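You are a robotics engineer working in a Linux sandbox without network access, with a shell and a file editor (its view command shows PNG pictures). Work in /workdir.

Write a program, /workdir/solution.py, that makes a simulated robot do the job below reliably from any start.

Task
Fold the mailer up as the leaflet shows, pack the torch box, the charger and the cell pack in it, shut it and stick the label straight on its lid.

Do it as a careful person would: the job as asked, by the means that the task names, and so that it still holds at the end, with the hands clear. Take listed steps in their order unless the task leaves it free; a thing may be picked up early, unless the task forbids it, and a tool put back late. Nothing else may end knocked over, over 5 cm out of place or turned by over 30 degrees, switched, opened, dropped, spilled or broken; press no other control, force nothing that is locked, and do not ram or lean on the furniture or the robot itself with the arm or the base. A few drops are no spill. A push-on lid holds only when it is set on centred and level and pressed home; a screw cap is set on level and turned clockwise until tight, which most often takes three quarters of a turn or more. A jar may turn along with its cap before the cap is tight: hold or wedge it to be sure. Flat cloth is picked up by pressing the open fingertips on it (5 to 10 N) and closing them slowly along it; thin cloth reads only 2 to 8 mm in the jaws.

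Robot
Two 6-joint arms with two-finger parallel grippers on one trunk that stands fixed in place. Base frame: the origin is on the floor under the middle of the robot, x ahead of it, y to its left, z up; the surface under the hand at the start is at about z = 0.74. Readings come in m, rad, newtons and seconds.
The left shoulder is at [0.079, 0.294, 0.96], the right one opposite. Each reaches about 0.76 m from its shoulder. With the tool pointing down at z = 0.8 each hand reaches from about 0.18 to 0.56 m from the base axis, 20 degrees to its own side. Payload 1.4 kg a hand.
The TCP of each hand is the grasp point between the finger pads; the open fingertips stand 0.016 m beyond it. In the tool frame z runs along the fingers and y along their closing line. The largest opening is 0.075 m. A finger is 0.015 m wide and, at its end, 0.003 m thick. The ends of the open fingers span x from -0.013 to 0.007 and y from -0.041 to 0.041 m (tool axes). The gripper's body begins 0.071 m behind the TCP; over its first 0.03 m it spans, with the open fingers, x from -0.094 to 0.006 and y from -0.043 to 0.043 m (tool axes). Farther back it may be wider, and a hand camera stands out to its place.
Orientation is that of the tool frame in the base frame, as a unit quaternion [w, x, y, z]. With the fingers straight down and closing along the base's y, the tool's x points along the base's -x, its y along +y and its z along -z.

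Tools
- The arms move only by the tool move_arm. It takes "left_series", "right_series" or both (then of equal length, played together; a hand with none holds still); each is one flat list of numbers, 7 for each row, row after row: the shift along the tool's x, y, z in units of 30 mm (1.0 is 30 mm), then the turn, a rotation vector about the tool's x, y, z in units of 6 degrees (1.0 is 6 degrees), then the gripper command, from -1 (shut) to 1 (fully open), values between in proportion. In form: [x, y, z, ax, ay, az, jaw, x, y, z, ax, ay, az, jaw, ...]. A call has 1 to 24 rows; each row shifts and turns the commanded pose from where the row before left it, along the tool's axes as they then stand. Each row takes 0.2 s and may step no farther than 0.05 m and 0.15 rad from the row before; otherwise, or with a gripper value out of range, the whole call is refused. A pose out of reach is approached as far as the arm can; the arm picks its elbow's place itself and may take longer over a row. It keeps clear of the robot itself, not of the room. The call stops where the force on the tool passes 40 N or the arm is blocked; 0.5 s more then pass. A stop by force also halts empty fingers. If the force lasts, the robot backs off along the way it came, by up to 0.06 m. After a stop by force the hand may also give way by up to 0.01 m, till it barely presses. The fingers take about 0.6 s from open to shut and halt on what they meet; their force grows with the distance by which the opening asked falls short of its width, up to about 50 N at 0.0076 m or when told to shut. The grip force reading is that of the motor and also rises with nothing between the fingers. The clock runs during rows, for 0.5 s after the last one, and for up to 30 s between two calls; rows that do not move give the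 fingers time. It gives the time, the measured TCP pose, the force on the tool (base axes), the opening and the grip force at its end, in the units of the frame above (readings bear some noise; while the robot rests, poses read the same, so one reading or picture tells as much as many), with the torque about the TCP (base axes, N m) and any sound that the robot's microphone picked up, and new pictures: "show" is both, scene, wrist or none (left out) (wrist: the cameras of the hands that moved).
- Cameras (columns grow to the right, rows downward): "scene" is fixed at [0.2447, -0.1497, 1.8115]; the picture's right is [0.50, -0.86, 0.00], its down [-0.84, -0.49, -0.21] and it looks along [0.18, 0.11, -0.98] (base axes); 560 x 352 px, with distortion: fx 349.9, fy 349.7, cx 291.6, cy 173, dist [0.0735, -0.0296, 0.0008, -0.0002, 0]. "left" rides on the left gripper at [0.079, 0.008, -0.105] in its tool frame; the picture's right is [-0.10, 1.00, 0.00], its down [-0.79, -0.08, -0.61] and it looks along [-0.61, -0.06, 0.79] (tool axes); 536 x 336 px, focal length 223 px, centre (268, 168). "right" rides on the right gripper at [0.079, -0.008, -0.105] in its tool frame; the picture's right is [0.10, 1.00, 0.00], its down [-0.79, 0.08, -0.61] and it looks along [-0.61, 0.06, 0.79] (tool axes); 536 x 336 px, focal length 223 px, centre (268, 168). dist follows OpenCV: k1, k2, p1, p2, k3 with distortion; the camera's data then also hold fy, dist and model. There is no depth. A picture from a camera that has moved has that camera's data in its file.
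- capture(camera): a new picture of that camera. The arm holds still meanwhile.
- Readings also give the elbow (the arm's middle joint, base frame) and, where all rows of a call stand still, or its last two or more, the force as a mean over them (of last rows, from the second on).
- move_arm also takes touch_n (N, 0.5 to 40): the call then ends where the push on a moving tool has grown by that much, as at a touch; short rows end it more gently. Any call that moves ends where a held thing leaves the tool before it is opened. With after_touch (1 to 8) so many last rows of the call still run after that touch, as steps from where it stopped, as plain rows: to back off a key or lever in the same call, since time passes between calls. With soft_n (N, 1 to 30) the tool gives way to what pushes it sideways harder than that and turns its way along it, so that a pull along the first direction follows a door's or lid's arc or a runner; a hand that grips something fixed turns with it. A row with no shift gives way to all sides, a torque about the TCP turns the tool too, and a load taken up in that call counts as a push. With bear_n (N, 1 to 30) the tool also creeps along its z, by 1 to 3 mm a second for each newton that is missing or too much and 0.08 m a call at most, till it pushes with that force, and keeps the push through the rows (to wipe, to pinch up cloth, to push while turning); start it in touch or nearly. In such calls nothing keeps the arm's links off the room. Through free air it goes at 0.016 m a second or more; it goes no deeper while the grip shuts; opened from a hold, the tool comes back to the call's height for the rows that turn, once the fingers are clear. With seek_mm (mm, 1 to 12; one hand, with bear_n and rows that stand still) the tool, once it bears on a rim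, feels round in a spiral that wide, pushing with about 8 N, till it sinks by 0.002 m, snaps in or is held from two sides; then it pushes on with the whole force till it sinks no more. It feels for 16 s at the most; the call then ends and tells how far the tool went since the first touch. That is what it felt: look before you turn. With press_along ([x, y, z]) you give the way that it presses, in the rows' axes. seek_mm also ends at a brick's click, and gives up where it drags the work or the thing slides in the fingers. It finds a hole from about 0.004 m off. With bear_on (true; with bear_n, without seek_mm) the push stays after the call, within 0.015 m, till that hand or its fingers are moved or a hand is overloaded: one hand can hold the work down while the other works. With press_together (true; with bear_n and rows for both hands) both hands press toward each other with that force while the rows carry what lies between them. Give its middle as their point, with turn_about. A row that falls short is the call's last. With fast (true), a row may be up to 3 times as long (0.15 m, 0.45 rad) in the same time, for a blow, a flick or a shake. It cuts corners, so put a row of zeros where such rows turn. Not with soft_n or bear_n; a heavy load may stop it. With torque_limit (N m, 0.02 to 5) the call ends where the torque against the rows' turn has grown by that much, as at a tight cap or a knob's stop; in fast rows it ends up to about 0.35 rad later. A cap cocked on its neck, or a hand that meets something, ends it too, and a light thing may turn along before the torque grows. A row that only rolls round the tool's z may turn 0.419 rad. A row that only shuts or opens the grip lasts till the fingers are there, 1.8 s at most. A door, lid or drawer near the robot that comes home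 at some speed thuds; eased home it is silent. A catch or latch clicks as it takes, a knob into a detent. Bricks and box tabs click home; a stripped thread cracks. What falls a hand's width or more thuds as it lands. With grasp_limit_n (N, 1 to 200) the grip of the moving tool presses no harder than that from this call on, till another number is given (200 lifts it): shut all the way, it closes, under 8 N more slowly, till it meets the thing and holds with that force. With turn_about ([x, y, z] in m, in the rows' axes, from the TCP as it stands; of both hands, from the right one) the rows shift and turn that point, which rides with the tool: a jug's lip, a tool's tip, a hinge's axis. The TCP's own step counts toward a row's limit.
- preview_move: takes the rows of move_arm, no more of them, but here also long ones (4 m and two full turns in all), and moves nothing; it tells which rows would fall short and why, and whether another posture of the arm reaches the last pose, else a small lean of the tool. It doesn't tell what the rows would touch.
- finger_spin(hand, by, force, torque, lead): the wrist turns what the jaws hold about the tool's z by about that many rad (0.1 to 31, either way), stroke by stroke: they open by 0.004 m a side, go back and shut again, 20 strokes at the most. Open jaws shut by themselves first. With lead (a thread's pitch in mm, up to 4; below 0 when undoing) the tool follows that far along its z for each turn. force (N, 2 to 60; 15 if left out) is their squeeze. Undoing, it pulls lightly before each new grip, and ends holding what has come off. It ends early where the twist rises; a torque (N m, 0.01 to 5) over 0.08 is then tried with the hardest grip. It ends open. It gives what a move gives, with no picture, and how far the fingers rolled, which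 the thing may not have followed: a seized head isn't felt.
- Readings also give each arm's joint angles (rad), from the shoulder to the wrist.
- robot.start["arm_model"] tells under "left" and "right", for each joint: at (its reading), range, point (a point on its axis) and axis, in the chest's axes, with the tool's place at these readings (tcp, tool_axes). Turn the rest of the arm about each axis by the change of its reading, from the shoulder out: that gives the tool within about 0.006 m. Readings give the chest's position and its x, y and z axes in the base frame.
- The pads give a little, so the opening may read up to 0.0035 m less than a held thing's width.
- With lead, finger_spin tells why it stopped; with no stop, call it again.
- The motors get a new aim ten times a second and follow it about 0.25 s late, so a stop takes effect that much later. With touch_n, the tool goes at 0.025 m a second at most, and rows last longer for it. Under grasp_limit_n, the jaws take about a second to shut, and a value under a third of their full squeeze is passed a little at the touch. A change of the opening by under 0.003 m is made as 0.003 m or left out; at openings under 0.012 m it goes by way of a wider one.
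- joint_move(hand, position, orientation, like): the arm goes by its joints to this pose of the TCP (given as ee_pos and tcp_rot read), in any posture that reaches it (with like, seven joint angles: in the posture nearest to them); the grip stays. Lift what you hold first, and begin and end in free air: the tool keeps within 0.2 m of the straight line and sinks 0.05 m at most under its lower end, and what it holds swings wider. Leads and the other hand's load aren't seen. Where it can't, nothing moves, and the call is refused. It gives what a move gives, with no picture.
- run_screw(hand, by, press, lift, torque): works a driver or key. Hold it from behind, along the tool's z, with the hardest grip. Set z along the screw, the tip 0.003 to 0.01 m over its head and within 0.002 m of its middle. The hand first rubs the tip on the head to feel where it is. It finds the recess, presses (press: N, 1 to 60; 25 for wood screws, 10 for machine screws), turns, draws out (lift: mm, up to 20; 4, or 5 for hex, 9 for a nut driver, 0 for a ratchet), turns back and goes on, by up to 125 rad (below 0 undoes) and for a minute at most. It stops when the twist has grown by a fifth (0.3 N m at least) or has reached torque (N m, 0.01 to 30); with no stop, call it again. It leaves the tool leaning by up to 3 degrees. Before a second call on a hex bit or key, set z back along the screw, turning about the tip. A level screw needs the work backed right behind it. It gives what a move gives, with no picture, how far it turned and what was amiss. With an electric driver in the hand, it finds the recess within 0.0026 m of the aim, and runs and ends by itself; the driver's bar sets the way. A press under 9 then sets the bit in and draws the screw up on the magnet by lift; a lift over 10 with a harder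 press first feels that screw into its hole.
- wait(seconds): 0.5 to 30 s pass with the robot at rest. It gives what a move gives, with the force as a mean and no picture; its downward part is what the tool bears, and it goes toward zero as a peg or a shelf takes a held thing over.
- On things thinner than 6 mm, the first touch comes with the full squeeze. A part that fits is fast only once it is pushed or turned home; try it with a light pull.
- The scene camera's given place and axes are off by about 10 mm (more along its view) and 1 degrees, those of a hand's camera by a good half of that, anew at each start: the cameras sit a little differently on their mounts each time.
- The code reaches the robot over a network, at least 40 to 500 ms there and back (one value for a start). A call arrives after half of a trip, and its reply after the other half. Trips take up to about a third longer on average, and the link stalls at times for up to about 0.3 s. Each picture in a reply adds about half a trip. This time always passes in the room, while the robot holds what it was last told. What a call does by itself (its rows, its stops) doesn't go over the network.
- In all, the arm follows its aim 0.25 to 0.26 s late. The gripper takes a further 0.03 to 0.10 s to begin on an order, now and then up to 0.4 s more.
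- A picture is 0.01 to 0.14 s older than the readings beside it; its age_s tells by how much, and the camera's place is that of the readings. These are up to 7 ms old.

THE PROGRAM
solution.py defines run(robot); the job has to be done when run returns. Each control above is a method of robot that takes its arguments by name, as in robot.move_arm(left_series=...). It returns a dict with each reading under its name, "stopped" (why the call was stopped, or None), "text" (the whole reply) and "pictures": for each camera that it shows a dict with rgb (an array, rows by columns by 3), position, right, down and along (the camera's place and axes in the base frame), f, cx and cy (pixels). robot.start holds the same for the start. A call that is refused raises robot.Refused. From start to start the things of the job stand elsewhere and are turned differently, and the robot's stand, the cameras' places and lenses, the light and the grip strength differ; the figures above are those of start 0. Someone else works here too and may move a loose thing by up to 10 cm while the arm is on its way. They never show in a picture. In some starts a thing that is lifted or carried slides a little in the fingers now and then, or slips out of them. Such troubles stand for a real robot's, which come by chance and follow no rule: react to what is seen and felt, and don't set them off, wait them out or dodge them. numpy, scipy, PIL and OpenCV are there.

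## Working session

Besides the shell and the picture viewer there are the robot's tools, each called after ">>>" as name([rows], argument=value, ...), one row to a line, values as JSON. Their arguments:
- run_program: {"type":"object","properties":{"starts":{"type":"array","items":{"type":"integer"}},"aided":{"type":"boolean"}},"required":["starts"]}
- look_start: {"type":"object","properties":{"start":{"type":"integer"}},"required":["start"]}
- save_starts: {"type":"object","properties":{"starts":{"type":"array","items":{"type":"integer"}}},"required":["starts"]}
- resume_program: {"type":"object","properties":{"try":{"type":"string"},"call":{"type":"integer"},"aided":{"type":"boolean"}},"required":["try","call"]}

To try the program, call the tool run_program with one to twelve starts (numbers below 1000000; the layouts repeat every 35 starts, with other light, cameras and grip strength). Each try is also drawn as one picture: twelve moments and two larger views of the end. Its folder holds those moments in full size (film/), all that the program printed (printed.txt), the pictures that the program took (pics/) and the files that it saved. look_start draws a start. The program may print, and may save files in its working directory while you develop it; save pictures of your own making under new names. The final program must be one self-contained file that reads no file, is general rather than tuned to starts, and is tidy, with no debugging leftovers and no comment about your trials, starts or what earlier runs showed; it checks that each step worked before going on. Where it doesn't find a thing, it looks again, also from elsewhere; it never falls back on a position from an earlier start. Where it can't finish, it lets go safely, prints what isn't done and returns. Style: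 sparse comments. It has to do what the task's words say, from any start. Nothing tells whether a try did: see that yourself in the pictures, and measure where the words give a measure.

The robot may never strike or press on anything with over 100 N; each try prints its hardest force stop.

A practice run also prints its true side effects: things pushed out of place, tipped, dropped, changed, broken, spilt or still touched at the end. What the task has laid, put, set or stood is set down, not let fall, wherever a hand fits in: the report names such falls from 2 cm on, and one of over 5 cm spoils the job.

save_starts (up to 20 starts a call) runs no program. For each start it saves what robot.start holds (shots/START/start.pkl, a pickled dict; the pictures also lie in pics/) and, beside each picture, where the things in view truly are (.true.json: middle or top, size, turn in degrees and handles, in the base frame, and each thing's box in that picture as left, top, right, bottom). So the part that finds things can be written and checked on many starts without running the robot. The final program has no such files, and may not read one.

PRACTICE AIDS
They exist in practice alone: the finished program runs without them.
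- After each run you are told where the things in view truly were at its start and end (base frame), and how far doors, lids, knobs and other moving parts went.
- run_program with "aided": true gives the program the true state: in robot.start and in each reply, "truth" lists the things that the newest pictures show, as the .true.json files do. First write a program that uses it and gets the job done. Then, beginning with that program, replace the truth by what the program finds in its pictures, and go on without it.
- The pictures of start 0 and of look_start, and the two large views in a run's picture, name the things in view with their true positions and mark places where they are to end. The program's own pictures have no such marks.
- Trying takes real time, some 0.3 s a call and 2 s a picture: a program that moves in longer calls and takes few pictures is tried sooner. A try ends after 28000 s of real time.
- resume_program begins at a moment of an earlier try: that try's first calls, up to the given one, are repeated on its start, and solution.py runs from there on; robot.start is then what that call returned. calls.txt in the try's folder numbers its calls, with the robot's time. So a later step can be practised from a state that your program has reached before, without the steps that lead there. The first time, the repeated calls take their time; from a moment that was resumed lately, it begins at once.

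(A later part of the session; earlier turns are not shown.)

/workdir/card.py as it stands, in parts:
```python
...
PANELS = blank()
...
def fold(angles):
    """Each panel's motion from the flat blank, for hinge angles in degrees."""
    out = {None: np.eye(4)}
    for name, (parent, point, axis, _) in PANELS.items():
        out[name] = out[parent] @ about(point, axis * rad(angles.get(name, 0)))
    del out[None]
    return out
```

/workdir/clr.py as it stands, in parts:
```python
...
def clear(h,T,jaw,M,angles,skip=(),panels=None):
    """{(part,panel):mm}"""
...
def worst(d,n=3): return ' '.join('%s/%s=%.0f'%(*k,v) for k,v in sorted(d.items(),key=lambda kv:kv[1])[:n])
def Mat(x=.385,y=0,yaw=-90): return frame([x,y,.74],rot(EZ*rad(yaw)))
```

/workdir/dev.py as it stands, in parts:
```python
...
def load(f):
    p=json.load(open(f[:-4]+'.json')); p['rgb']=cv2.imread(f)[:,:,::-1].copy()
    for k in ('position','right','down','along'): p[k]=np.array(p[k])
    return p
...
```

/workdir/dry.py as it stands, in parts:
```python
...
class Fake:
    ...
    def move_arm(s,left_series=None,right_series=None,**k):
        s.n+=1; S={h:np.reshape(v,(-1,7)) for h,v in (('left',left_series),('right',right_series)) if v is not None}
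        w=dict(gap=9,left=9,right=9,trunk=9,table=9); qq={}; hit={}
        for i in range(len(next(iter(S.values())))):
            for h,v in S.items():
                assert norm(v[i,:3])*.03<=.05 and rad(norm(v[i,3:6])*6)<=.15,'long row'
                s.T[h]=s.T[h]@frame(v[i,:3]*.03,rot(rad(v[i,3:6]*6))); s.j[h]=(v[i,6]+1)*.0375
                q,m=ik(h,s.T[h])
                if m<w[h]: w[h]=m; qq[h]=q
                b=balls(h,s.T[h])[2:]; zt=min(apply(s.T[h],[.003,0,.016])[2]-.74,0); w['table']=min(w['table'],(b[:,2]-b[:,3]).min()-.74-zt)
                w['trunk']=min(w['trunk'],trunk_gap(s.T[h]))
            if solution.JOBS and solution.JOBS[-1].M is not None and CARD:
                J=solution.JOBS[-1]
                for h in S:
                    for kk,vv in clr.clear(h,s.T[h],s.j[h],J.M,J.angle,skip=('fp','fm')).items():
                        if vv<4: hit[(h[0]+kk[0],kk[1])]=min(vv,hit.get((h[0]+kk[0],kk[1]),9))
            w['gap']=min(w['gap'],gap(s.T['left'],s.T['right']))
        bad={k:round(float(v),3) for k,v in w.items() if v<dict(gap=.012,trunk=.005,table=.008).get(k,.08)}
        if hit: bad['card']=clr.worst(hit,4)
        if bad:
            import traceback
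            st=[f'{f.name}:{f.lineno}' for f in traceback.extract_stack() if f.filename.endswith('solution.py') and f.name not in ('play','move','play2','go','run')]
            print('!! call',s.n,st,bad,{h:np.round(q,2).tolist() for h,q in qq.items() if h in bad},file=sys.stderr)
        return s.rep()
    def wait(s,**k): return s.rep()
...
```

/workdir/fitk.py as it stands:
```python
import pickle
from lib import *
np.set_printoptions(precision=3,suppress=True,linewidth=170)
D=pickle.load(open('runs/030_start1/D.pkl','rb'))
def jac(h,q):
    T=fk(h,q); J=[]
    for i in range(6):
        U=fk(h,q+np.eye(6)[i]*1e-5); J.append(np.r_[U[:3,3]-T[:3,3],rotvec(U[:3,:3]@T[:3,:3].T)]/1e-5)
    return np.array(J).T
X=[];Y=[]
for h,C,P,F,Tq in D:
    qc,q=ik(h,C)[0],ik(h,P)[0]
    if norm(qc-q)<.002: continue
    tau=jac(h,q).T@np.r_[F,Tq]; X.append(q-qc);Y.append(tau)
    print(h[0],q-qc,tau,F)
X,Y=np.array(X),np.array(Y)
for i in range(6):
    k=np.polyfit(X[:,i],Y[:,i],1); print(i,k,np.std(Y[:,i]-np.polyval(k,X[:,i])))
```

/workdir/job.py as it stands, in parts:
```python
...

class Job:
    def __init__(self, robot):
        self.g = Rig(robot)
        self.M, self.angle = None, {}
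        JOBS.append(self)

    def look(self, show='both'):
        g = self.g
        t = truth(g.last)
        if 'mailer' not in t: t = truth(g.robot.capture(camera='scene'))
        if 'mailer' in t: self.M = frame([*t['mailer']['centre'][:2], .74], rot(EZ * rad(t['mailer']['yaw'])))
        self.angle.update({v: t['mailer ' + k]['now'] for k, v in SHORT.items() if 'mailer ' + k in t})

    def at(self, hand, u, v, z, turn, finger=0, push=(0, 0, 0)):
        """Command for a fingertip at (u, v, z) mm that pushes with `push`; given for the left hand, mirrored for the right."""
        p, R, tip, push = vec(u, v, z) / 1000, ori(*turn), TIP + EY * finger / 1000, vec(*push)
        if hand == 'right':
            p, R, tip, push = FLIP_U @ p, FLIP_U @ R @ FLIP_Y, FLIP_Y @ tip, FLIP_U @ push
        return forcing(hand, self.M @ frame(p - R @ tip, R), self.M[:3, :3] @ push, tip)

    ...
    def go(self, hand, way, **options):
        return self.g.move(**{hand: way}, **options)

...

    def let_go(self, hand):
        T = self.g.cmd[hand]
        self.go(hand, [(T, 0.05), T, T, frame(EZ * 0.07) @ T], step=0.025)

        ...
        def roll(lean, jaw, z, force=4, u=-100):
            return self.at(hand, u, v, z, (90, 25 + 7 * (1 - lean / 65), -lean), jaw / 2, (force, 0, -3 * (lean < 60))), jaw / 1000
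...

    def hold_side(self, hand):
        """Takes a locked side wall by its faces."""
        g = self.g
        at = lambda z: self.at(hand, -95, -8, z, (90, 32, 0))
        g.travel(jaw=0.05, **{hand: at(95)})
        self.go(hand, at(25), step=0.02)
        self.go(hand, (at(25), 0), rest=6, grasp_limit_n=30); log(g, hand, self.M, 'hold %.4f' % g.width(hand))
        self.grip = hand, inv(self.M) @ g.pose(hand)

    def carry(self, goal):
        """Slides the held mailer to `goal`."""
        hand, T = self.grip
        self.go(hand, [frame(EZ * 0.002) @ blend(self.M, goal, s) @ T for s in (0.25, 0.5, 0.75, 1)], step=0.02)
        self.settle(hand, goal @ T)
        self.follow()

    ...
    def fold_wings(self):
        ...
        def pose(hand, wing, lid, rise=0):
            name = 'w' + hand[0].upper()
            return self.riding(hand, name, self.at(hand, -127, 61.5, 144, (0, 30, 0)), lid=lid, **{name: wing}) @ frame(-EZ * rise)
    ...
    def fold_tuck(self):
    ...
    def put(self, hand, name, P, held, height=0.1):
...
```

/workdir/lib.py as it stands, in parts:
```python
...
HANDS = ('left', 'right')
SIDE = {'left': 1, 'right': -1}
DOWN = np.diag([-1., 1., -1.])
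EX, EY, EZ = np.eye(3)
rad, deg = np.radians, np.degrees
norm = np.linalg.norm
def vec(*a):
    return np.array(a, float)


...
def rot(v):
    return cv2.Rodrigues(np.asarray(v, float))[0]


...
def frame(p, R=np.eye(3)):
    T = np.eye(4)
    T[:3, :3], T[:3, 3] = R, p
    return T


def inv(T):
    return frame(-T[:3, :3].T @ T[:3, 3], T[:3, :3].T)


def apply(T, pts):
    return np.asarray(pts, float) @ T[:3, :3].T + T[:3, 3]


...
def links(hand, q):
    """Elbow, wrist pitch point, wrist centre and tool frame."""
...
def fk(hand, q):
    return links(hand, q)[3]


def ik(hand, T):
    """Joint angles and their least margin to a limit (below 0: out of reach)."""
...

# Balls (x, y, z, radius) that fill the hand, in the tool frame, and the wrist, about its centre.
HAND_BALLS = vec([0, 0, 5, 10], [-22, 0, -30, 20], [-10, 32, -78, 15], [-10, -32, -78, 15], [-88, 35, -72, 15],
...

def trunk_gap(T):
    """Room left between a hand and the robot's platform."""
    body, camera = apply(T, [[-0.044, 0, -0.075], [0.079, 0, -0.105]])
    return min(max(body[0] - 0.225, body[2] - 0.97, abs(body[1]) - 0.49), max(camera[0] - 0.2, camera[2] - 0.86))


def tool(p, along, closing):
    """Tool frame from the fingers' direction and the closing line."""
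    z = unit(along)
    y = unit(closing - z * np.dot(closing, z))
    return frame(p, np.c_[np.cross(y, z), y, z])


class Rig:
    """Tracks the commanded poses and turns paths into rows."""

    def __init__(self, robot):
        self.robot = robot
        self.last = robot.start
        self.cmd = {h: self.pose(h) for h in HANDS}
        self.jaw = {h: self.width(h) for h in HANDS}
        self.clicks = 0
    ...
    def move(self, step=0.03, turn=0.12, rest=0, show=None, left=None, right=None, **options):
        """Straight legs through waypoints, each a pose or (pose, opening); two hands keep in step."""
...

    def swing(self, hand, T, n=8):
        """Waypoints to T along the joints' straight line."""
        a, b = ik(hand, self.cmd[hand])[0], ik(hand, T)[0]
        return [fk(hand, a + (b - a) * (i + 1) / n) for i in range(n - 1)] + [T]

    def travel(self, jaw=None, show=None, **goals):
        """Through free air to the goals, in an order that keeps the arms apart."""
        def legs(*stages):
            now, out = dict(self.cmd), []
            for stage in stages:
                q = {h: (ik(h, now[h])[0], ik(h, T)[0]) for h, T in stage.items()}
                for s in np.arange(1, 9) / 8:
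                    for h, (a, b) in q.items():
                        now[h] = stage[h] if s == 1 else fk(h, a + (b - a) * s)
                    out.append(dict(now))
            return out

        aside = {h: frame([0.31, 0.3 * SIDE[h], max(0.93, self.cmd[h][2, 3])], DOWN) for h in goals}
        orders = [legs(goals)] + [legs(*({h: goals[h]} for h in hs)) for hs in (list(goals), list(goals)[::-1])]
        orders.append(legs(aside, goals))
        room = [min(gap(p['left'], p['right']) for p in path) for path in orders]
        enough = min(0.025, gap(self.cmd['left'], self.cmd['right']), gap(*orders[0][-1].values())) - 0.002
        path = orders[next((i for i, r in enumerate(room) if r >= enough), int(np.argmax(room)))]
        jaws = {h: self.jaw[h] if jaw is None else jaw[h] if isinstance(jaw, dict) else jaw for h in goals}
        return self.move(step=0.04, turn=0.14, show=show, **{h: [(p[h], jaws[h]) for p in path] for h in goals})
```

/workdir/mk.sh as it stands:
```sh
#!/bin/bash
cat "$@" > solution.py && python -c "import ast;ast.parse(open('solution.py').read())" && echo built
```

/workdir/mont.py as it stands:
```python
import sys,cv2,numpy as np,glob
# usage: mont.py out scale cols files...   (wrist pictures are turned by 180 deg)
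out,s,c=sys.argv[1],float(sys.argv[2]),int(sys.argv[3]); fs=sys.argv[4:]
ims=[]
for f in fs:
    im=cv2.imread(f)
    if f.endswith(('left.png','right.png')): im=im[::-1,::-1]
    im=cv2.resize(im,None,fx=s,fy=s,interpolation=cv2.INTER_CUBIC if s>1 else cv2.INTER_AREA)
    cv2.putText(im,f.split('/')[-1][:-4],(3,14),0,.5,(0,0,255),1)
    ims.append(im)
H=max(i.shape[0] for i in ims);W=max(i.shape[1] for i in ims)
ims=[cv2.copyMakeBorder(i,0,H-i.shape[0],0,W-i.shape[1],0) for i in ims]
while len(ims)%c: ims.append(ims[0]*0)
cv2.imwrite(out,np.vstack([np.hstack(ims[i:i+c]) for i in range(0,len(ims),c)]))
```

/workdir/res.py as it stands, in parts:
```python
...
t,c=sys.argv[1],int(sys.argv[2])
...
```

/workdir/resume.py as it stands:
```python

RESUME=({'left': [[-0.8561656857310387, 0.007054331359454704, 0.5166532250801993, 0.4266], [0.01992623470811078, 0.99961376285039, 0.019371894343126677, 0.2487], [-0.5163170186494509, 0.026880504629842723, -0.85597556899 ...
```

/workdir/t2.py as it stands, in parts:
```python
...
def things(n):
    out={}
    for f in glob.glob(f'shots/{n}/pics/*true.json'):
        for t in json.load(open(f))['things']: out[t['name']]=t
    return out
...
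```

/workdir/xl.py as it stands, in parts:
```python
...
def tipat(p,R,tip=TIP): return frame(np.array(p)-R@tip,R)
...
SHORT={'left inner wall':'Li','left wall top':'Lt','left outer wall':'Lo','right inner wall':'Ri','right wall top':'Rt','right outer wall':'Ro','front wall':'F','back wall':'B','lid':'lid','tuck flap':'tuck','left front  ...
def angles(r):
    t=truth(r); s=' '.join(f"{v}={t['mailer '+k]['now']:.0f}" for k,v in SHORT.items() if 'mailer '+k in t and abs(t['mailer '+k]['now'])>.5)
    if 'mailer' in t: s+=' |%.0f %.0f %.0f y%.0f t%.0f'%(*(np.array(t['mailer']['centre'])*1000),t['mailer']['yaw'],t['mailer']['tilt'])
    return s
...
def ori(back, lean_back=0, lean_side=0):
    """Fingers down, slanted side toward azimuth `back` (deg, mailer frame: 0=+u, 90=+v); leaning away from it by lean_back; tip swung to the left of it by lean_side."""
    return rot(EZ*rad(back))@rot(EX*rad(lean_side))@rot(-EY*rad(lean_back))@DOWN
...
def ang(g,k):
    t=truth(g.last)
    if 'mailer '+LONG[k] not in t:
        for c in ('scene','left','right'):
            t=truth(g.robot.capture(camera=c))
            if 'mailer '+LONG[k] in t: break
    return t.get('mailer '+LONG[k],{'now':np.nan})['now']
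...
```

>>> resume_program(try="070_start1", call=184, aided=true)

```text
start 1: the program ran to its end; ended at 641 s after 80 calls; force stops 0; side effects: sp cells was dropped, not set down; cell pack was let fall 6 cm into its place; picture: runs/071_start1/film.png
truly, at the start (base frame, m): mailer middle [0.411, 0.055, 0.741], turned -83.0 degrees; torch box middle [0.312, 0.351, 0.753], turned 141.0 degrees; mailer inside top [0.415, 0.055, 0.743], turned -83.0 degrees; charger middle [0.607, 0.314, 0.751], turned 164.0 degrees; cell pack middle [0.317, -0.252, 0.752], turned -79.0 degrees; label middle [0.479, -0.366, 0.815], turned -77.0 degrees; mailer right front ear middle [0.334, -0.078, 0.741], turned to -0.0 degrees (shut 90.0, open 0.0); mailer right wall top middle [0.43, -0.109, 0.741], turned to 0.0 degrees (shut 90.0, open 0.0); mailer right inner wall middle [0.434, -0.143, 0.741], turned to 0.0 degrees (shut 90.0, open 0.0); mailer right outer wall middle [0.426, -0.075, 0.741], turned to 0.0 degrees (shut 90.0, open 0.0); mailer left front ear middle [0.306, 0.166, 0.741], turned to -0.0 degrees (shut 90.0, open 0.0); mailer front wall middle [0.319, 0.044, 0.741], turned to 0.0 degrees (shut 90.0, open 0.0); mailer left outer wall middle [0.396, 0.184, 0.741], turned to 0.0 degrees (shut 90.0, open 0.0); mailer left wall top middle [0.392, 0.218, 0.741], turned to 0.0 degrees (shut 90.0, open 0.0); mailer left inner wall middle [0.388, 0.252, 0.741], turned to 0.0 degrees (shut 90.0, open 0.0); mailer right back ear middle [0.517, -0.056, 0.741], turned to 0.0 degrees (shut 90.0, open 0.0)
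truly, at the end (base frame, m): mailer middle [0.454, 0.042, 0.741], turned -98.0 degrees; torch box middle [0.46, 0.089, 0.756], turned 86.0 degrees; mailer inside top [0.458, 0.042, 0.743], turned -98.0 degrees; charger middle [0.459, 0.025, 0.754], turned 88.0 degrees; cell pack middle [0.446, -0.028, 0.755], turned -98.0 degrees; label middle [0.482, -0.361, 0.815], turned -80.0 degrees; mailer left wall top middle [0.468, 0.136, 0.805], turned to 75.7 degrees (shut 90.0, open 0.0); mailer left outer wall middle [0.468, 0.14, 0.773], turned to 89.7 degrees (shut 90.0, open 0.0); mailer left inner wall middle [0.467, 0.133, 0.775], turned to 103.4 degrees (shut 90.0, open 0.0); mailer right wall top middle [0.44, -0.052, 0.804], turned to 93.9 degrees (shut 90.0, open 0.0); mailer right lid wing middle [0.493, -0.075, 0.865], turned to -1.3 degrees (shut 90.0, open 0.0); mailer left lid wing middle [0.52, 0.144, 0.864], turned to 11.4 degrees (shut 90.0, open 0.0); mailer right outer wall middle [0.439, -0.055, 0.773], turned to 89.6 degrees (shut 90.0, open 0.0); mailer right inner wall middle [0.44, -0.048, 0.773], turned to 85.5 degrees (shut 90.0, open 0.0); label feeder middle [0.517, -0.355, 0.777], turned -80.0 degrees; mailer front wall middle [0.393, 0.051, 0.773], turned to 89.4 degrees (shut 90.0, open 0.0)
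truly, parts that move: mailer right front ear turns from 90 (shut) to 0 (open) degrees: -0 at the start, -0 to 90 on the way, 89.5 at the end; mailer right wall top turns from 90 (shut) to 0 (open) degrees: 0 at the start, 0 to 94.9 on the way, 93.9 at the end; mailer right inner wall turns from 90 (shut) to 0 (open) degrees: 0 at the start, 0 to 108.8 on the way, 85.5 at the end; mailer right outer wall turns from 90 (shut) to 0 (open) degrees: 0 at the start, 0 to 90.4 on the way, 89.6 at the end; mailer left front ear turns from 90 (shut) to 0 (open) degrees: -0 at the start, -0 to 89.7 on the way, 89.6 at the end; mailer front wall turns from 90 (shut) to 0 (open) degrees: 0 at the start, 0 to 89.4 on the way, 89.4 at the end; mailer left outer wall turns from 90 (shut) to 0 (open) degrees: 0 at the start, 0 to 90.1 on the way, 89.7 at the end; mailer left wall top turns from 90 (shut) to 0 (open) degrees: 0 at the start, 0 to 77.1 on the way, 75.7 at the end
Li=103 Lt=76 Lo=90 F=89 B=89 lid=8 tuck=-6 eLF=90 eLB=90 wL=11 wR=-1 |424 31 741 y-91 t0
torch box table 0.7452 tip [0.0015 0.0034 0.0073] w 0.0392
put [-0.001  -0.0015  0.0103] [0.0015 0.0034 0.0021] [-4.   2.  11.6]
torch box at [-0.0632  0.0089  0.    ] Li=103 Lt=76 Lo=90 Ri=98 Rt=81 Ro=90 eRF=90 eLB=90 wL=11 wR=-1 |427 46 741 y-98 t0
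charger table 0.7530 tip [-0.0021  0.0022  0.0119] w 0.0317
put [-0.0065 -0.0142  0.0068] [-0.0021  0.0022 -0.0011] [-7.4  0.2 16.9]
charger table 0.7476 tip [-0.0019  0.0012  0.0088] w 0.0315
put [-0.0098 -0.0076  0.011 ] [-0.0019  0.0012  0.0013] [-3.9  2.8  9.4]
charger at [0.0008 0.013  0.    ] Li=103 Lt=76 Lo=90 Ri=98 Rt=81 Ro=90 eRF=90 eLB=90 wL=11 wR=-1 |429 47 741 y-98 t0
cell pack table 0.7387 tip [ 0.     -0.0043  0.005 ] w 0.0359
put [-0.0001 -0.0048  0.0046] [ 0.     -0.0043  0.0064] [-1.4 -1.   4.6]
cell pack table 0.7474 tip [-0.0007 -0.0015  0.0087] w 0.0359
put [-0.0225  0.0382  0.0693] [-0.0007 -0.0015  0.0013] [-7.4 -3.  25.2]
cell pack at [0.0586 0.023  0.    ] Li=103 Lt=76 Lo=90 Ri=86 Rt=94 Ro=90 eRF=90 wL=11 wR=-1 |454 42 741 y-98 t0
```

```bash
cd /workdir; ls runs/071_start1/pics | grep png | tr '\n' ' '; sed -n 185,215p runs/071_start1/calls.txt
```

```text
243_right.png 243_scene.png 249_scene.png 251_scene.png 258_left.png 258_scene.png 266_left.png 266_scene.png 274_left.png 274_scene.png 280_left.png 280_scene.png 286_left.png 286_scene.png 294_left.png 294_scene.png 302_right.png 302_scene.png 308_right.png 308_scene.png 315_right.png 315_scene.png 322_right.png 322_scene.png 185 480.0 s move_arm
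186 482.5 s move_arm
187 483.6 s move_arm
188 484.6 s move_arm
189 486.9 s move_arm
190 487.2 s capture
191 489.9 s move_arm
192 490.2 s capture
193 492.9 s move_arm
194 494.3 s move_arm
195 495.4 s move_arm
196 497.6 s move_arm
197 498.9 s move_arm
198 503.1 s move_arm
199 504.8 s move_arm
200 507.6 s move_arm
201 509.5 s move_arm
202 512.0 s move_arm
203 513.0 s move_arm
204 514.9 s move_arm
205 516.9 s move_arm
206 518.5 s move_arm
207 520.2 s move_arm
208 523.0 s move_arm
209 527.1 s move_arm
210 528.5 s move_arm
211 529.6 s move_arm
212 531.9 s move_arm
213 533.1 s move_arm
214 537.2 s move_arm
215 538.8 s move_arm
```

View /workdir/runs/071_start1/film.png

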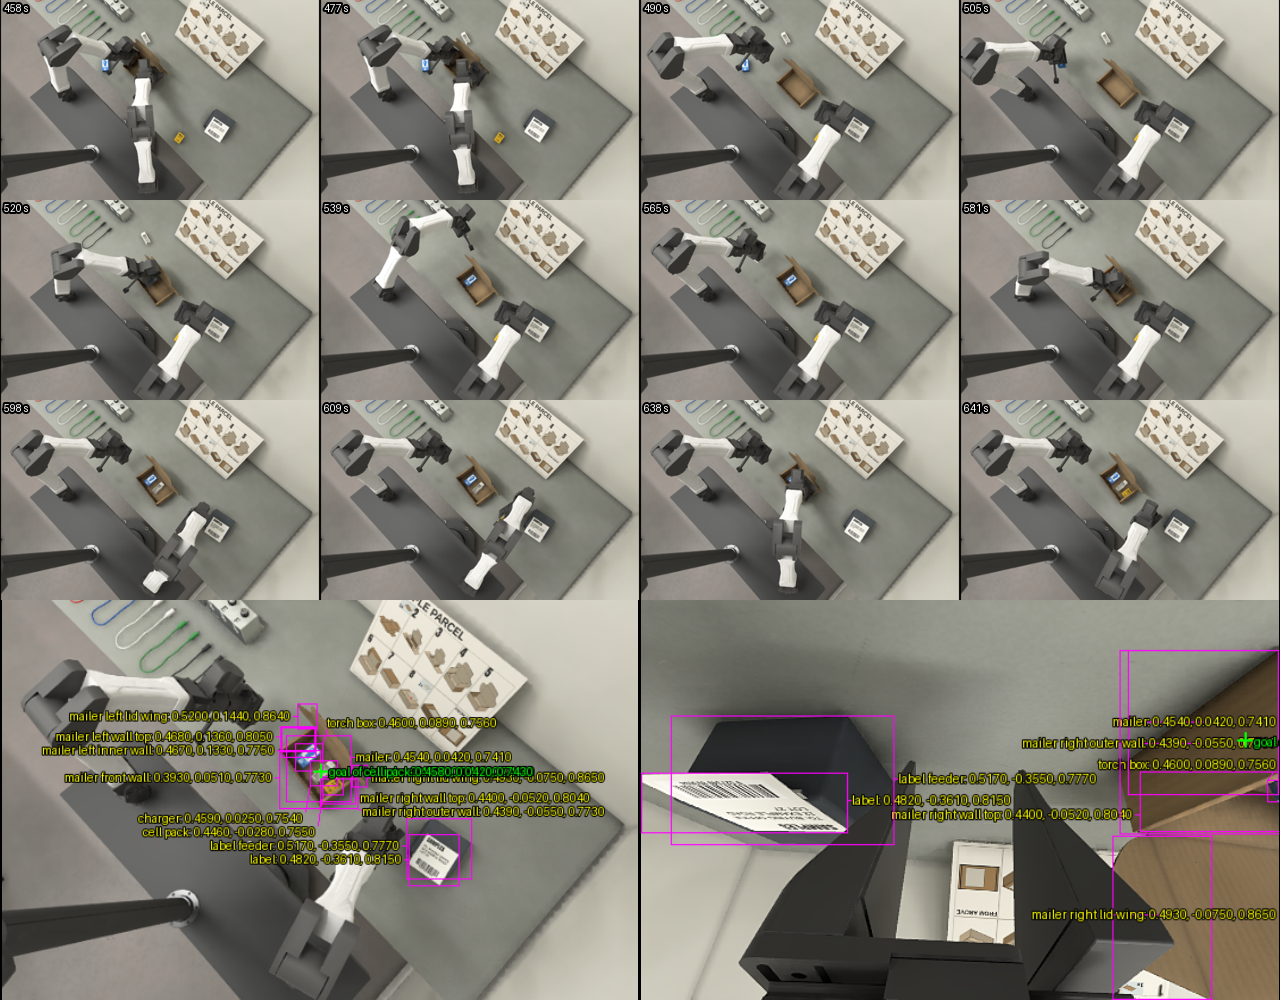

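```bash
cd /workdir && cat > t3.py <<'EOF'
from clr import *
A=dict(F=87,B=87,Lo=90,Lt=90,Li=90,Ro=90,Rt=90,Ri=90,eLF=90,eLB=90,eRF=90,eRB=90,lid=9,wL=12)
for y in (.03,-.05):
  M=Mat(.425,y)
  for lean in (30,35,40,45):
    for u in (-52,0):
        s=''
        for v,z in ((4,8),(0,45),(-15,80),(-30,80)):
            T=M@tipat(vec(u,v,z)/1000,ori(90,lean,0))
            s+=' | '+worst(clear('left',T,.05,M,A,skip=('floor',)),2)+' t%.0f'%(trunk_gap(T)*1000)
        print(y,lean,u,s)
EOF
python t3.py; python mont.py v/m.png 1 2 runs/071_start1/pics/{266_left,266_scene}.png
```

```text
0.03 30 -52  | wrist/tuck=3 body/wL=10 t103 | wrist/tuck=8 fp/Li=10 t99 | fp/Lt=15 fp/Li=15 t84 | fp/Lt=15 fp/Li=15 t69
0.03 30 0  | wrist/tuck=7 fp/lid=11 t103 | wrist/tuck=11 fp/lid=11 t99 | fp/tuck=23 fm/tuck=23 t84 | fp/F=31 fm/F=31 t69
0.03 35 -52  | fp/Li=10 fp/Lt=10 t97 | fp/Li=10 fp/Lt=10 t93 | fp/Lt=15 fp/Li=15 t78 | fp/Lt=15 fp/Li=15 t63
0.03 35 0  | fp/F=18 fm/F=18 t97 | fp/lid=22 fm/lid=22 t93 | fp/tuck=33 fm/tuck=33 t78 | fp/F=31 fm/F=31 t63
0.03 40 -52  | body/Lt=7 body/Lo=7 t93 | fp/Li=10 fp/Lt=10 t89 | fp/Lt=15 fp/Li=15 t74 | fp/Lt=15 fp/Li=15 t59
0.03 40 0  | fp/F=11 fm/F=11 t93 | fp/F=31 fm/F=31 t89 | fp/F=42 fm/F=42 t74 | fp/F=30 fm/F=30 t59
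0.03 45 -52  | body/Lt=1 body/Lo=3 t90 | fp/Li=10 fp/Lt=10 t86 | fp/Lt=15 fp/Li=15 t71 | fp/Lt=15 fp/Li=15 t56
0.03 45 0  | fp/F=4 fm/F=4 t90 | fp/F=26 fm/F=26 t86 | fp/F=40 fm/F=40 t71 | fp/F=29 fm/F=29 t56
-0.05 30 -52  | wrist/tuck=9 body/wL=10 t103 | fp/Li=10 fp/Lt=10 t99 | fp/Lt=15 fp/Li=15 t84 | fp/Lt=15 fp/Li=15 t69
-0.05 30 0  | fp/lid=11 fm/lid=11 t103 | fp/lid=11 fm/lid=11 t99 | fp/tuck=23 fm/tuck=23 t84 | fp/F=31 fm/F=31 t69
-0.05 35 -52  | fp/Li=10 fp/Lt=10 t97 | fp/Li=10 fp/Lt=10 t93 | fp/Lt=15 fp/Li=15 t78 | fp/Lt=15 fp/Li=15 t63
-0.05 35 0  | fp/F=18 fm/F=18 t97 | fp/lid=22 fm/lid=22 t93 | fp/tuck=33 fm/tuck=33 t78 | fp/F=31 fm/F=31 t63
-0.05 40 -52  | body/Lt=7 body/Lo=7 t93 | fp/Li=10 fp/Lt=10 t89 | fp/Lt=15 fp/Li=15 t74 | fp/Lt=15 fp/Li=15 t59
-0.05 40 0  | fp/F=11 fm/F=11 t93 | fp/F=31 fm/F=31 t89 | fp/F=42 fm/F=42 t74 | fp/F=30 fm/F=30 t59
-0.05 45 -52  | body/Lt=1 body/Lo=3 t90 | fp/Li=10 fp/Lt=10 t86 | fp/Lt=15 fp/Li=15 t71 | fp/Lt=15 fp/Li=15 t56
-0.05 45 0  | fp/F=4 fm/F=4 t90 | fp/F=26 fm/F=26 t86 | fp/F=40 fm/F=40 t71 | fp/F=29 fm/F=29 t56
```

```bash
cd /workdir
mkdir -p old && mv e?.py e1?.py fitc.py fitk.py kin0.py old/ && cp lib.py job.py card.py old/ && python - <<'EOF'
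s=open('lib.py').read()
a=s.index("# Balls (x, y, z, radius)"); b=s.index("def trunk_gap")
s=s[:a]+'''# Balls (x, y, z, radius) that fill the hand and a shut finger, in the tool frame, and the wrist, about its centre.
HAND_BALLS = vec([-10, 32, -82, 15], [-10, 0, -84, 15], [-10, -32, -82, 15], [-86, 33, -80, 13], [-86, 0, -82, 13],
                 [-86, -33, -80, 13], [-48, 0, -98, 33], [-44, 0, -135, 35], [90, 0, -127, 15], [56, 0, -104, 14]) / 1000
FINGER_BALLS = vec([4, 2, 13, 3], [-9, 2, 13, 3], [1, 4, 0, 5], [-22, 4, 0, 4], [0, 6, -16, 7], [-19, 6, -16, 6],
                   [-37, 5, -16, 5], [-3, 9, -35, 9], [-28, 8, -35, 8], [-52, 7, -35, 7], [-6, 12, -58, 12],
                   [-38, 11, -58, 11], [-70, 10, -58, 10]) / 1000
WRIST_BALLS = vec([0, 0, 13, 33], [0, 0, 45, 33], [4, 0, 76, 32], [-22, 0, 72, 32], [-71, 0, 7, 49]) / 1000


def placed(T, balls):
    return np.c_[apply(T, balls[:, :3]), balls[:, 3]]


def body(hand, T, jaw=0):
    """The balls that fill an arm."""
    q = ik(hand, T)[0]
    elbow, pitch, centre, _ = links(hand, q)
    W = frame(centre, rot(EZ * q[0]) @ rot(EY * (q[1] + q[2] + q[3] - np.pi / 2)))
    finger = FINGER_BALLS + [0, jaw / 2, 0, 0]
    fore = [[*(pitch + s * (elbow - pitch)), 0.035] for s in (0.25, 0.5, 0.75, 1)]
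    return np.vstack([placed(T, np.vstack([finger, finger * [1, -1, 1, 1], HAND_BALLS])), placed(W, WRIST_BALLS), fore])


def gap(a, b):
    return (norm(a[..., None, :3] - b[:, :3], axis=-1) - a[..., 3:] - b[:, 3]).min(axis=(-2, -1))


'''+s[b:]
a=s.index("def tool(p"); b=s.index("class Rig")
s=s[:a]+s[b:]
s=s[:s.index("    def swing(self")].rstrip()+"\n"
open('lib.py','w').write(s)
EOF
cat >> card.py <<'EOF'


OUTLINES = np.array([np.resize(o[:, :2], (len(o), 2))[np.linspace(0, len(o) - 0.01, 8).astype(int)] for *_, o in PANELS.values()])


def card_gap(balls, M, angles):
    """The room between each ball and each panel."""
    back = np.array([inv(M @ T) for T in fold(angles).values()])
    p = np.einsum('kij,...j->...ki', back[:, :3, :3], balls[..., :3]) + back[:, :3, 3]
    edge = np.roll(OUTLINES, -1, 1) - OUTLINES
    d = p[..., None, :2] - OUTLINES
    along = np.clip((d * edge).sum(-1) / ((edge * edge).sum(-1) + 1e-12), 0, 1)
    side = edge[..., 0] * d[..., 1] - edge[..., 1] * d[..., 0]
    outside = (side > 0).any(-1) & (side < 0).any(-1)
    beside = norm(d - along[..., None] * edge, axis=-1).min(-1) * outside
    return np.hypot(beside, p[..., 2] - 0.0015) - 0.0015 - balls[..., 3:]


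def block_gap(balls, P, size):
    """The room between each ball and a block that stands at P."""
    p = np.abs(apply(inv(P), balls[..., :3]) - EZ * size[2] / 2) - np.array(size) / 2
    return norm(np.maximum(p, 0), axis=-1) - balls[..., 3]
EOF
cat > world.py <<'EOF'


OTHER = {'left': 'right', 'right': 'left'}
SIZE = {'torch box': (0.04, 0.072, 0.026), 'charger': (0.032, 0.08, 0.022), 'cell pack': (0.036, 0.052, 0.024),
        'feeder': (0.12, 0.142, 0.078)}
TABLE = 0.74


class Stuck(Exception):
    pass


class Room(Rig):
    """Knows where things are, and leads the arms round them."""

    def __init__(self, robot):
        super().__init__(robot)
        self.M, self.angle, self.things = None, {}, {}
        self.load = {h: np.zeros((0, 4)) for h in HANDS}

    def arm(self, hand, T, jaw):
        return np.vstack([body(hand, T, jaw), placed(T, self.load[hand])])

    def room(self, hand, poses, jaw, other=None):
        """For each pose, the least room between the arm and anything else."""
        balls = np.array([self.arm(hand, T, jaw) for T in poses])
        mate = OTHER[hand]
        gaps = [gap(balls, self.arm(mate, self.cmd[mate] if other is None else other, self.jaw[mate])),
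                (balls[..., 2] - balls[..., 3]).min(-1) - TABLE - 0.012,
                [min(3 * trunk_gap(T), ik(hand, T)[1] / 2) for T in poses]]
        if self.M is not None:
            gaps.append(card_gap(balls[:, :-3], self.M, self.angle).min(axis=(1, 2)))
        gaps += [block_gap(balls, P, SIZE[name]).min(-1) for name, P in self.things.items()]
        return np.min(gaps, axis=0)

    def route(self, hand, goal, jaw, other=None, margin=0.025):
        """Poses that lead to the goal, and by how much they miss the margin."""
        start = self.cmd[hand]
        ends = self.room(hand, [start, goal], jaw, other)
        out = EY * SIDE[hand]

        def lay(stops):
            q = [ik(hand, T)[0] for T in stops]
            path = []
            for a, b, T in zip(q, q[1:], stops[1:]):
                n = int(np.abs(b - a).max() / 0.09) + 1
                path += [fk(hand, a + (b - a) * i / n) for i in range(1, n)] + [T]
            return path

        def shortfall(path):
            room = self.room(hand, path, jaw, other)
            away = [[norm(apply(T, PROBES) - apply(E, PROBES), axis=1).max() for T in path] for E in (start, goal)]
            need = np.minimum(margin, (ends[:, None] + 0.2 * np.array(away)).min(0) - 0.003)
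            return max(0, (need - room).max())

        lifts = [vec(-x, 0, z) + out * y for x in (0, 0.05) for y in (0, 0.08, 0.16) for z in (0, 0.05, 0.11)][1:]
        off = lambda T: [frame(d) @ T for d in lifts] + [T @ frame(-EZ * 0.07)]
        rest = [frame([0.32, 0.3 * SIDE[hand], z], DOWN) for z in (0.9, 0.96)]
        leave, come = ([[]] + [[T] for T in off(E) if self.room(hand, [T], jaw, other)[0] > min(margin, e + 0.008)]
                       for E, e in zip((start, goal), ends))
        ways = [[start, *a, *m, *b, goal] for a in leave for b in come for m in [[]] + [[T] for T in rest]]
        q = {id(T): ik(hand, T)[0] for way in ways for T in way}
        ways.sort(key=lambda way: sum(norm((q[id(a)] - q[id(b)]) * [2, 2, 2, 1, 1, 0.5]) for a, b in zip(way, way[1:])))
        best = (np.inf, None)
        for way in ways[:12] + ways[12::max(1, len(ways) // 70)]:
            path = lay(way)
            best = min(best, (shortfall(path), path), key=lambda b: b[0])
            if best[0] == 0:
                break
        return best

    def travel(self, hand, goal, jaw=None, show=None):
        """Through free air to the goal; the other arm makes way if it is idle and has to."""
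        jaw = self.jaw[hand] if jaw is None else jaw
        miss, path = self.route(hand, goal, max(jaw, self.jaw[hand]))
        if miss > 0.002:
            print('ROUTE', hand, 'misses by %.3f' % miss)
        return self.move(step=0.04, turn=0.14, show=show, **{hand: [(T, jaw) for T in path]})


PROBES = vec([0, 0, 0.016], [-0.09, 0, -0.08], [0.09, 0, -0.12])
EOF
cat > clr.py <<'EOF'
# design tool: clearance between hand and card
from lib import *
exec(open('card.py').read()); exec(open('xl.py').read())
PART=['fp']*13+['fm']*13+['body']*8+['cam']*2+['wrist']*5+['arm']*4
def clear(h,T,jaw,M,angles,skip=(),panels=None):
    b=body(h,T,jaw); G=card_gap(b,M,angles)*1000; out={}
    for i,pn in enumerate(PART):
        pn='tip' if pn[0]=='f' and i%13<4 else pn
        for k,d in zip(PANELS,G[i]):
            if not((pn,k) in skip or pn in skip or k in skip): out[pn,k]=min(d,out.get((pn,k),999))
        if pn!='tip' and 'table' not in skip: out[pn,'table']=min((b[i,2]-b[i,3]-.74)*1000,out.get((pn,'table'),999))
    return out
def worst(d,n=3): return ' '.join('%s/%s=%.0f'%(*k,v) for k,v in sorted(d.items(),key=lambda kv:kv[1])[:n])
def Mat(x=.385,y=0,yaw=-90): return frame([x,y,.74],rot(EZ*rad(yaw)))
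BOX=dict(F=87,B=87,Lo=90,Lt=90,Li=90,Ro=90,Rt=90,Ri=90,eLF=90,eLB=90,eRF=90,eRB=90,lid=9,wL=12)
EOF
cat > t3.py <<'EOF'
from clr import *
import time
exec(open('world.py').read())
class R0: start={h+k:v for h in HANDS for k,v in (('_tcp_rot',[0,0,1,0]),('_ee_pos',[.33,.3*SIDE[h],.95]),('_width',.075))}
g=Room(R0); g.M=Mat(.425,.03); g.angle=BOX
for a,b in (((-220,-20,130,(90,32,0)),(35,61,230,(0,18,0))),((-220,20,30,(90,32,0)),(0,0,90,(90,35,0))),((-30,0,20,(90,35,0)),(-200,150,60,(90,20,-55)))):
    A,B=[g.M@tipat(vec(*x[:3])/1000,ori(*x[3])) for x in (a,b)]
    g.cmd['left']=A; t=time.time(); miss,path=g.route('left',B,.04); print(miss,len(path),time.time()-t,g.room('left',path,.04).round(3))
print(worst(clear('left',g.M@tipat(vec(-52,4,8)/1000,ori(90,35,0)),.052,g.M,BOX,skip=('tip',))))
EOF
python t3.py
```

```text
0 23 0.24726653099060059 [ 0.057  0.044  0.033  0.024  0.016  0.014  0.014  0.014  0.007  0.    -0.007 -0.005 -0.004 -0.004 -0.005 -0.003 -0.004 -0.002  0.003  0.009 -0.004 -0.033 -0.114]
0 16 0.5750606060028076 [0.037 0.041 0.045 0.05  0.053 0.032 0.025 0.038 0.04  0.051 0.067 0.056 0.043 0.031 0.023 0.016]
0 25 1.38749361038208 [0.029 0.035 0.039 0.049 0.065 0.052 0.042 0.036 0.042 0.059 0.072 0.088 0.107 0.127 0.112 0.097 0.083 0.071 0.059 0.053 0.058 0.055 0.046 0.037 0.028]
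fp/Li=-6 fp/Lt=-4 fp/eLF=-2
```

```bash
cd /workdir && python - <<'EOF'
s=open('world.py').read()
a=s.index("    def travel(self"); b=s.index("PROBES =")
s=s[:a]+'''    def travel(self, jaw=None, show=None, **goals):
        """Through free air to the goals, one arm after the other."""
        jaws = {h: self.jaw[h] if jaw is None else jaw[h] if isinstance(jaw, dict) else jaw for h in goals}
        order = sorted(goals, key=lambda h: -self.room(h, [goals[h]], jaws[h])[0])
        if len(order) == 2 and gap(self.arm(order[0], goals[order[0]], 0), self.arm(order[1], self.cmd[order[1]], 0)) < 0.02:
            self.travel(**{order[1]: aside(order[1])})
        for hand in order:
            miss, path = self.route(hand, goals[hand], max(jaws[hand], self.jaw[hand]))
            if miss > 0.002:
                print('ROUTE', hand, 'misses by %.3f' % miss)
            self.move(step=0.04, turn=0.14, show=show if hand == order[-1] else None, **{hand: [(T, jaws[hand]) for T in path]})
        return self.last


def aside(hand, z=0.93):
    return frame([0.31, 0.34 * SIDE[hand], z], DOWN)


'''+s[b:]
s=s.replace("rest = [frame([0.32, 0.3 * SIDE[hand], z], DOWN) for z in (0.9, 0.96)]","rest = [aside(hand, z) for z in (0.88, 0.95)]")
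s=s.replace("""                (balls[..., 2] - balls[..., 3]).min(-1) - TABLE - 0.012,
                [min(3 * trunk_gap(T), ik(hand, T)[1] / 2) for T in poses]]""","""                (balls[..., 2] - balls[..., 3]).min(-1) - TABLE - 0.005]""")
s=s.replace("""            return max(0, (need - room).max())""","""            return max(0, (need - room).max(), (min(0.004, reach(hand, goal)) - min(reach(hand, T) for T in path)) * 3)""")
s=s.replace("if self.room(hand, [T], jaw, other)[0] > min(margin, e + 0.008)]","if reach(hand, T) > 0.005 and self.room(hand, [T], jaw, other)[0] > min(margin, e + 0.008)]")
s=s.replace("class Stuck","""def reach(hand, T):
    return min(trunk_gap(T), ik(hand, T)[1] / 5)


class Stuck""")
s=s.replace(", other=None","").replace(", jaw, other)",", jaw)").replace("self.cmd[mate] if other is None else other","self.cmd[mate]")
open('world.py','w').write(s)
s=open('job.py').read()
s=s.replace("""class Job:
    def __init__(self, robot):
        self.g = Rig(robot)
        self.M, self.angle = None, {}
""","""class Job(Room):
    def __init__(self, robot):
        super().__init__(robot)
        self.g = self
""").replace("OTHER = {'left': 'right', 'right': 'left'}\n","")
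import re
s=re.sub(r"SIZE = .*\n","",s)
s=s.replace("""        self.angle.update({v: t['mailer ' + k]['now'] for k, v in SHORT.items() if 'mailer ' + k in t})
""","""        self.angle.update({v: t['mailer ' + k]['now'] for k, v in SHORT.items() if 'mailer ' + k in t})
        for k in ('torch box', 'charger', 'cell pack', 'label'):
            if k in t and k != getattr(self, 'held', None):
                P = frame([*t[k]['centre'][:2], .74], rot(EZ * rad(t[k]['yaw'])))
                self.things['feeder' if k == 'label' else k] = P @ frame(EY * 0.0235 * (k == 'label'))
""")
open('job.py','w').write(s)
s=open('dry.py').read()
s=s.replace("b=balls(h,s.T[h])[2:]","b=body(h,s.T[h],s.j[h])[[i for i in range(45) if i>25 or i%13>3]]").replace("gap(s.T['left'],s.T['right'])","gap(*[body(h,s.T[h],s.j[h]) for h in HANDS])").replace("skip=('fp','fm')","skip=('tip','table')").replace("table=.008","table=.002")
open('dry.py','w').write(s)
EOF
cat > m2.py <<'EOF'

def run(robot):
    j=Job(robot); g=j.g; L,R=HANDS
    j.angle.update(F=87,B=87,Lo=90,Lt=90,Li=90,Ro=90,Rt=90,Ri=90,eLF=90,eLB=90,eRF=90,eRB=90,lid=8,wL=11); j.look()
    j.hold_side(L,40); j.carry(frame([.425,.03,.74],rot(-EZ*np.pi/2))); j.let_go(L,.03); j.travel(left=aside(L),right=aside(R),show='scene'); j.look(); print(angles(g.last))
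    j.fold_wings(); j.travel(left=aside(L),right=aside(R),show='scene'); j.look(); print(angles(g.last))
    if not ang(g,'lid')>15: return
    j.fold_tuck()
    for i in range(2):
        g.wait(20); print(ang(g,'lid'))
EOF
python - <<'EOF'
s=open('/workdir/job.py').read()
s=s.replace("def hold_side(self, hand):","def hold_side(self, hand, z=25):").replace("""        g.travel(jaw=0.05, **{hand: at(95)})
        self.go(hand, at(25), step=0.02)
        self.go(hand, (at(25), 0)""","""        g.travel(jaw=0.04, **{hand: at(95)})
        self.go(hand, at(z), step=0.02)
        self.go(hand, (at(z), 0)""").replace("def let_go(self, hand):","def let_go(self, hand, jaw=0.04):").replace("[(T, 0.05), T, T, frame(EZ * 0.07) @ T]","[(T, jaw), T, T, frame(EZ * 0.07) @ T]")
open('/workdir/job.py','w').write(s)
EOF
python res.py 071_start1 264 && ./mk.sh lib.py card.py world.py xl.py job.py m2.py resume.py; CARD=1 ANG="dict(F=87,B=87,Lo=90,Lt=90,Li=90,Ro=90,Rt=90,Ri=90,eLF=90,eLB=90,eRF=90,eRB=90,lid=25)" python dry.py .425 .03 -90
```

```text
640.6 640.6
built
calls 26!! call 1 ['hold_side:714', 'travel:362'] {'card': 'lfm/tuck=-8 lbody/tuck=-2 lfm/wL=-0 lfm/lid=2'} {}
!! call 2 ['hold_side:715'] {'card': 'lbody/tuck=-13 lwrist/tuck=-10 lbody/lid=-9 lfm/tuck=-8'} {}
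!! call 3 ['hold_side:716'] {'card': 'lwrist/tuck=-10 lbody/lid=-9 lbody/tuck=-7 lbody/wL=-7'} {}
!! call 4 ['carry:722'] {'card': 'lbody/lid=-10 lbody/tuck=-9 lwrist/tuck=-8 lbody/wL=-6'} {}
!! call 5 ['let_go:621'] {'card': 'lfm/tuck=-11 lbody/tuck=-11 lbody/lid=-10 lwrist/tuck=-8'} {}
!! call 12 ['fold_wings:740'] {'card': 'lbody/tuck=-7 rbody/tuck=-7 rfp/tuck=-6 lfm/tuck=-6'} {}
!! call 13 ['fold_wings:741'] {'gap': 0.008, 'card': 'lfm/tuck=-7 rfp/tuck=-7 lfm/lid=-4 rfp/lid=-4'} {}
!! call 19 ['fold_tuck:754'] {'card': 'rfp/B=-1 rfp/lid=-1 rfm/B=-0 rfm/eRB=1'} {}
!! call 20 ['fold_tuck:755'] {'card': 'lfp/tuck=-2 lfm/tuck=-2'} {}
!! call 21 ['fold_tuck:756'] {'card': 'lfp/tuck=-5'} {}
!! call 25 ['fold_tuck:761'] {'card': 'lfm/F=4'} {}
!! call 26 ['fold_tuck:762'] {'card': 'rfp/B=3 rfp/lid=3 rfm/B=3'} {}
```

>>> resume_program(try="071_start1", call=264, aided=true)

```text
start 1: the program ran to its end; ended at 697 s after 18 calls; force stops 0; side effects: none; picture: runs/072_start1/film.png
truly, at the start (base frame, m): mailer middle [0.411, 0.055, 0.741], turned -83.0 degrees; torch box middle [0.312, 0.351, 0.753], turned 141.0 degrees; mailer inside top [0.415, 0.055, 0.743], turned -83.0 degrees; charger middle [0.607, 0.314, 0.751], turned 164.0 degrees; cell pack middle [0.317, -0.252, 0.752], turned -79.0 degrees; label middle [0.479, -0.366, 0.815], turned -77.0 degrees; mailer right front ear middle [0.334, -0.078, 0.741], turned to -0.0 degrees (shut 90.0, open 0.0); mailer right wall top middle [0.43, -0.109, 0.741], turned to 0.0 degrees (shut 90.0, open 0.0); mailer right inner wall middle [0.434, -0.143, 0.741], turned to 0.0 degrees (shut 90.0, open 0.0); mailer right outer wall middle [0.426, -0.075, 0.741], turned to 0.0 degrees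 (shut 90.0, open 0.0); mailer left front ear middle [0.306, 0.166, 0.741], turned to -0.0 degrees (shut 90.0, open 0.0); mailer front wall middle [0.319, 0.044, 0.741], turned to 0.0 degrees (shut 90.0, open 0.0); mailer left outer wall middle [0.396, 0.184, 0.741], turned to 0.0 degrees (shut 90.0, open 0.0); mailer left wall top middle [0.392, 0.218, 0.741], turned to 0.0 degrees (shut 90.0, open 0.0); mailer left inner wall middle [0.388, 0.252, 0.741], turned to 0.0 degrees (shut 90.0, open 0.0); mailer right back ear middle [0.517, -0.056, 0.741], turned to 0.0 degrees (shut 90.0, open 0.0)
truly, at the end (base frame, m): mailer middle [0.488, 0.034, 0.741], turned -75.0 degrees; torch box middle [0.508, 0.026, 0.756], turned 112.0 degrees; mailer inside top [0.492, 0.035, 0.743], turned -75.0 degrees; charger middle [0.402, 0.177, 0.751], turned 105.0 degrees; cell pack middle [0.394, -0.201, 0.752], turned -86.0 degrees; label middle [0.482, -0.361, 0.815], turned -80.0 degrees; mailer left lid wing middle [0.503, 0.152, 0.863], turned to 13.7 degrees (shut 90.0, open 0.0); black lead middle [0.374, 0.545, 0.743]; mailer left wall top middle [0.464, 0.126, 0.805], turned to 76.0 degrees (shut 90.0, open 0.0); mailer left front ear middle [0.43, 0.117, 0.772], turned to 89.6 degrees (shut 90.0, open 0.0); mailer left outer wall middle [0.463, 0.129, 0.773], turned to 89.7 degrees (shut 90.0, open 0.0); mailer left inner wall middle [0.464, 0.122, 0.775], turned to 103.1 degrees (shut 90.0, open 0.0); black plug middle [0.486, 0.517, 0.746], turned -90.0 degrees; label feeder middle [0.517, -0.355, 0.777], turned -80.0 degrees; mailer tuck flap middle [0.523, 0.043, 0.95], turned to -5.6 degrees (shut 90.0, open 0.0); mailer lid middle [0.536, 0.047, 0.863], turned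 to 10.8 degrees (shut 90.0, open 0.0)
truly, parts that move: mailer right front ear turns from 90 (shut) to 0 (open) degrees: -0 at the start, -0 to 89.5 on the way, 89.5 at the end; mailer right wall top turns from 90 (shut) to 0 (open) degrees: 0 at the start, 0 to 81 on the way, 81 at the end; mailer right inner wall turns from 90 (shut) to 0 (open) degrees: 0 at the start, 0 to 98.3 on the way, 98.3 at the end; mailer right outer wall turns from 90 (shut) to 0 (open) degrees: 0 at the start, 0 to 89.6 on the way, 89.6 at the end; mailer left front ear turns from 90 (shut) to 0 (open) degrees: -0 at the start, -0 to 89.7 on the way, 89.6 at the end; mailer front wall turns from 90 (shut) to 0 (open) degrees: 0 at the start, 0 to 89.4 on the way, 89.4 at the end; mailer left outer wall turns from 90 (shut) to 0 (open) degrees: 0 at the start, 0 to 90.1 on the way, 89.7 at the end; mailer left wall top turns from 90 (shut) to 0 (open) degrees: 0 at the start, 0 to 77 on the way, 76 at the end
hold 0.0000 l -175 -29 21.6 c -95 -8 40 F 0 0 1 Li=103 Lt=76 Lo=90 F=89 B=89 lid=8 eLF=90 wL=10 |450 150 741 y-96 t0
Li=103 Lt=76 Lo=90 eLF=90 wL=10 |480 78 741 y-75 t0
   ! right hand : row 19 (row 19: joint 4 at its end (1 is at the shoulder); short by 0.034 m and 0.052 rad)
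   ! right hand : row 1 (row 1: joint 4 at its end (1 is at the shoulder); short by 0.01 m and 0.035 rad)
around l -243 76 165.8 c -243 76 166 F 0 1 2 Lt=76 Lo=90 Ri=98 Rt=81 Ro=90 lid=9 tuck=-6 eLB=90 wL=10 wR=-1 |480 78 741 y-75 t0
   ! right hand : row 1 (row 1: joint 4 at its end (1 is at the shoulder); short by 0.013 m and 0.035 rad)
grip 0.0301 0.0306 l -212 71 156.7 c -212 71 157 F 0 -4 -2 Lt=76 Lo=90 Ri=98 Rt=81 Ro=90 lid=9 tuck=-6 eLB=90 wL=10 wR=-1 |480 78 741 y-75 t0
   ! right hand : row 4 (row 4: joint 4 at its end (1 is at the shoulder); short by 0.008 m and 0.035 rad)
in l -169 61 149.6 c -169 61 150 F 1 5 2 Li=103 Lt=76 Lo=90 Ri=98 Rt=81 Ro=90 lid=9 eRF=90 wL=10 wR=-1 |480 78 741 y-75 t0
down l -84 -15 99.7 c -84 -18 97 F -1 -0 3 Li=103 Lt=76 Lo=90 Ri=98 Rt=81 Ro=90 F=89 lid=11 eLF=90 wL=14 |488 34 741 y-75 t0
off l -84 -72 114.2 c -85 -75 115 F 2 2 -3 Li=103 Lt=76 Lo=90 Ri=98 Rt=81 Ro=90 F=89 lid=11 eLF=90 wL=14 |488 34 741 y-75 t0
Li=103 Lt=76 Lo=90 lid=11 tuck=-6 eLF=90 wL=14 |488 34 741 y-75 t0
```

```bash
cd /workdir; cat > m2.py <<'EOF'

def run(robot):
    j=Job(robot); g=j.g; L,R=HANDS
    j.look(); j.angle.update(F=87,B=87,Lo=90,Lt=90,Li=90,Ro=90,Rt=90,Ri=90,eLF=90,eLB=90,eRF=90,eRB=90,lid=8,wL=11)
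    j.travel(right=aside(R))
    j.grip=L,inv(j.M)@g.pose(L)
    j.carry(frame([.415,.02,.74],rot(-EZ*np.pi/2))); j.let_go(L,.03); j.travel(left=aside(L),show='scene'); j.look(); print(angles(g.last))
    j.fold_wings(); j.angle.update(wL=90,wR=90,lid=35); j.travel(left=aside(L),right=aside(R),show='scene'); j.look(); print(angles(g.last))
    if not ang(g,'lid')>15: return
    j.fold_tuck()
    for i in range(2):
        g.wait(20); print(ang(g,'lid'))
EOF
python res.py 070_start1 184 && ./mk.sh lib.py card.py world.py xl.py job.py m2.py resume.py; ANG="dict(lid=25)" python dry.py .415 .02 -90
```

```text
477.2 477.2
built
calls 25!! call 11 ['fold_wings:740'] {'gap': 0.012} {}
!! call 12 ['fold_wings:741'] {'gap': 0.005} {}
!! call 13 ['fold_wings:742'] {'trunk': 0.001} {}
```

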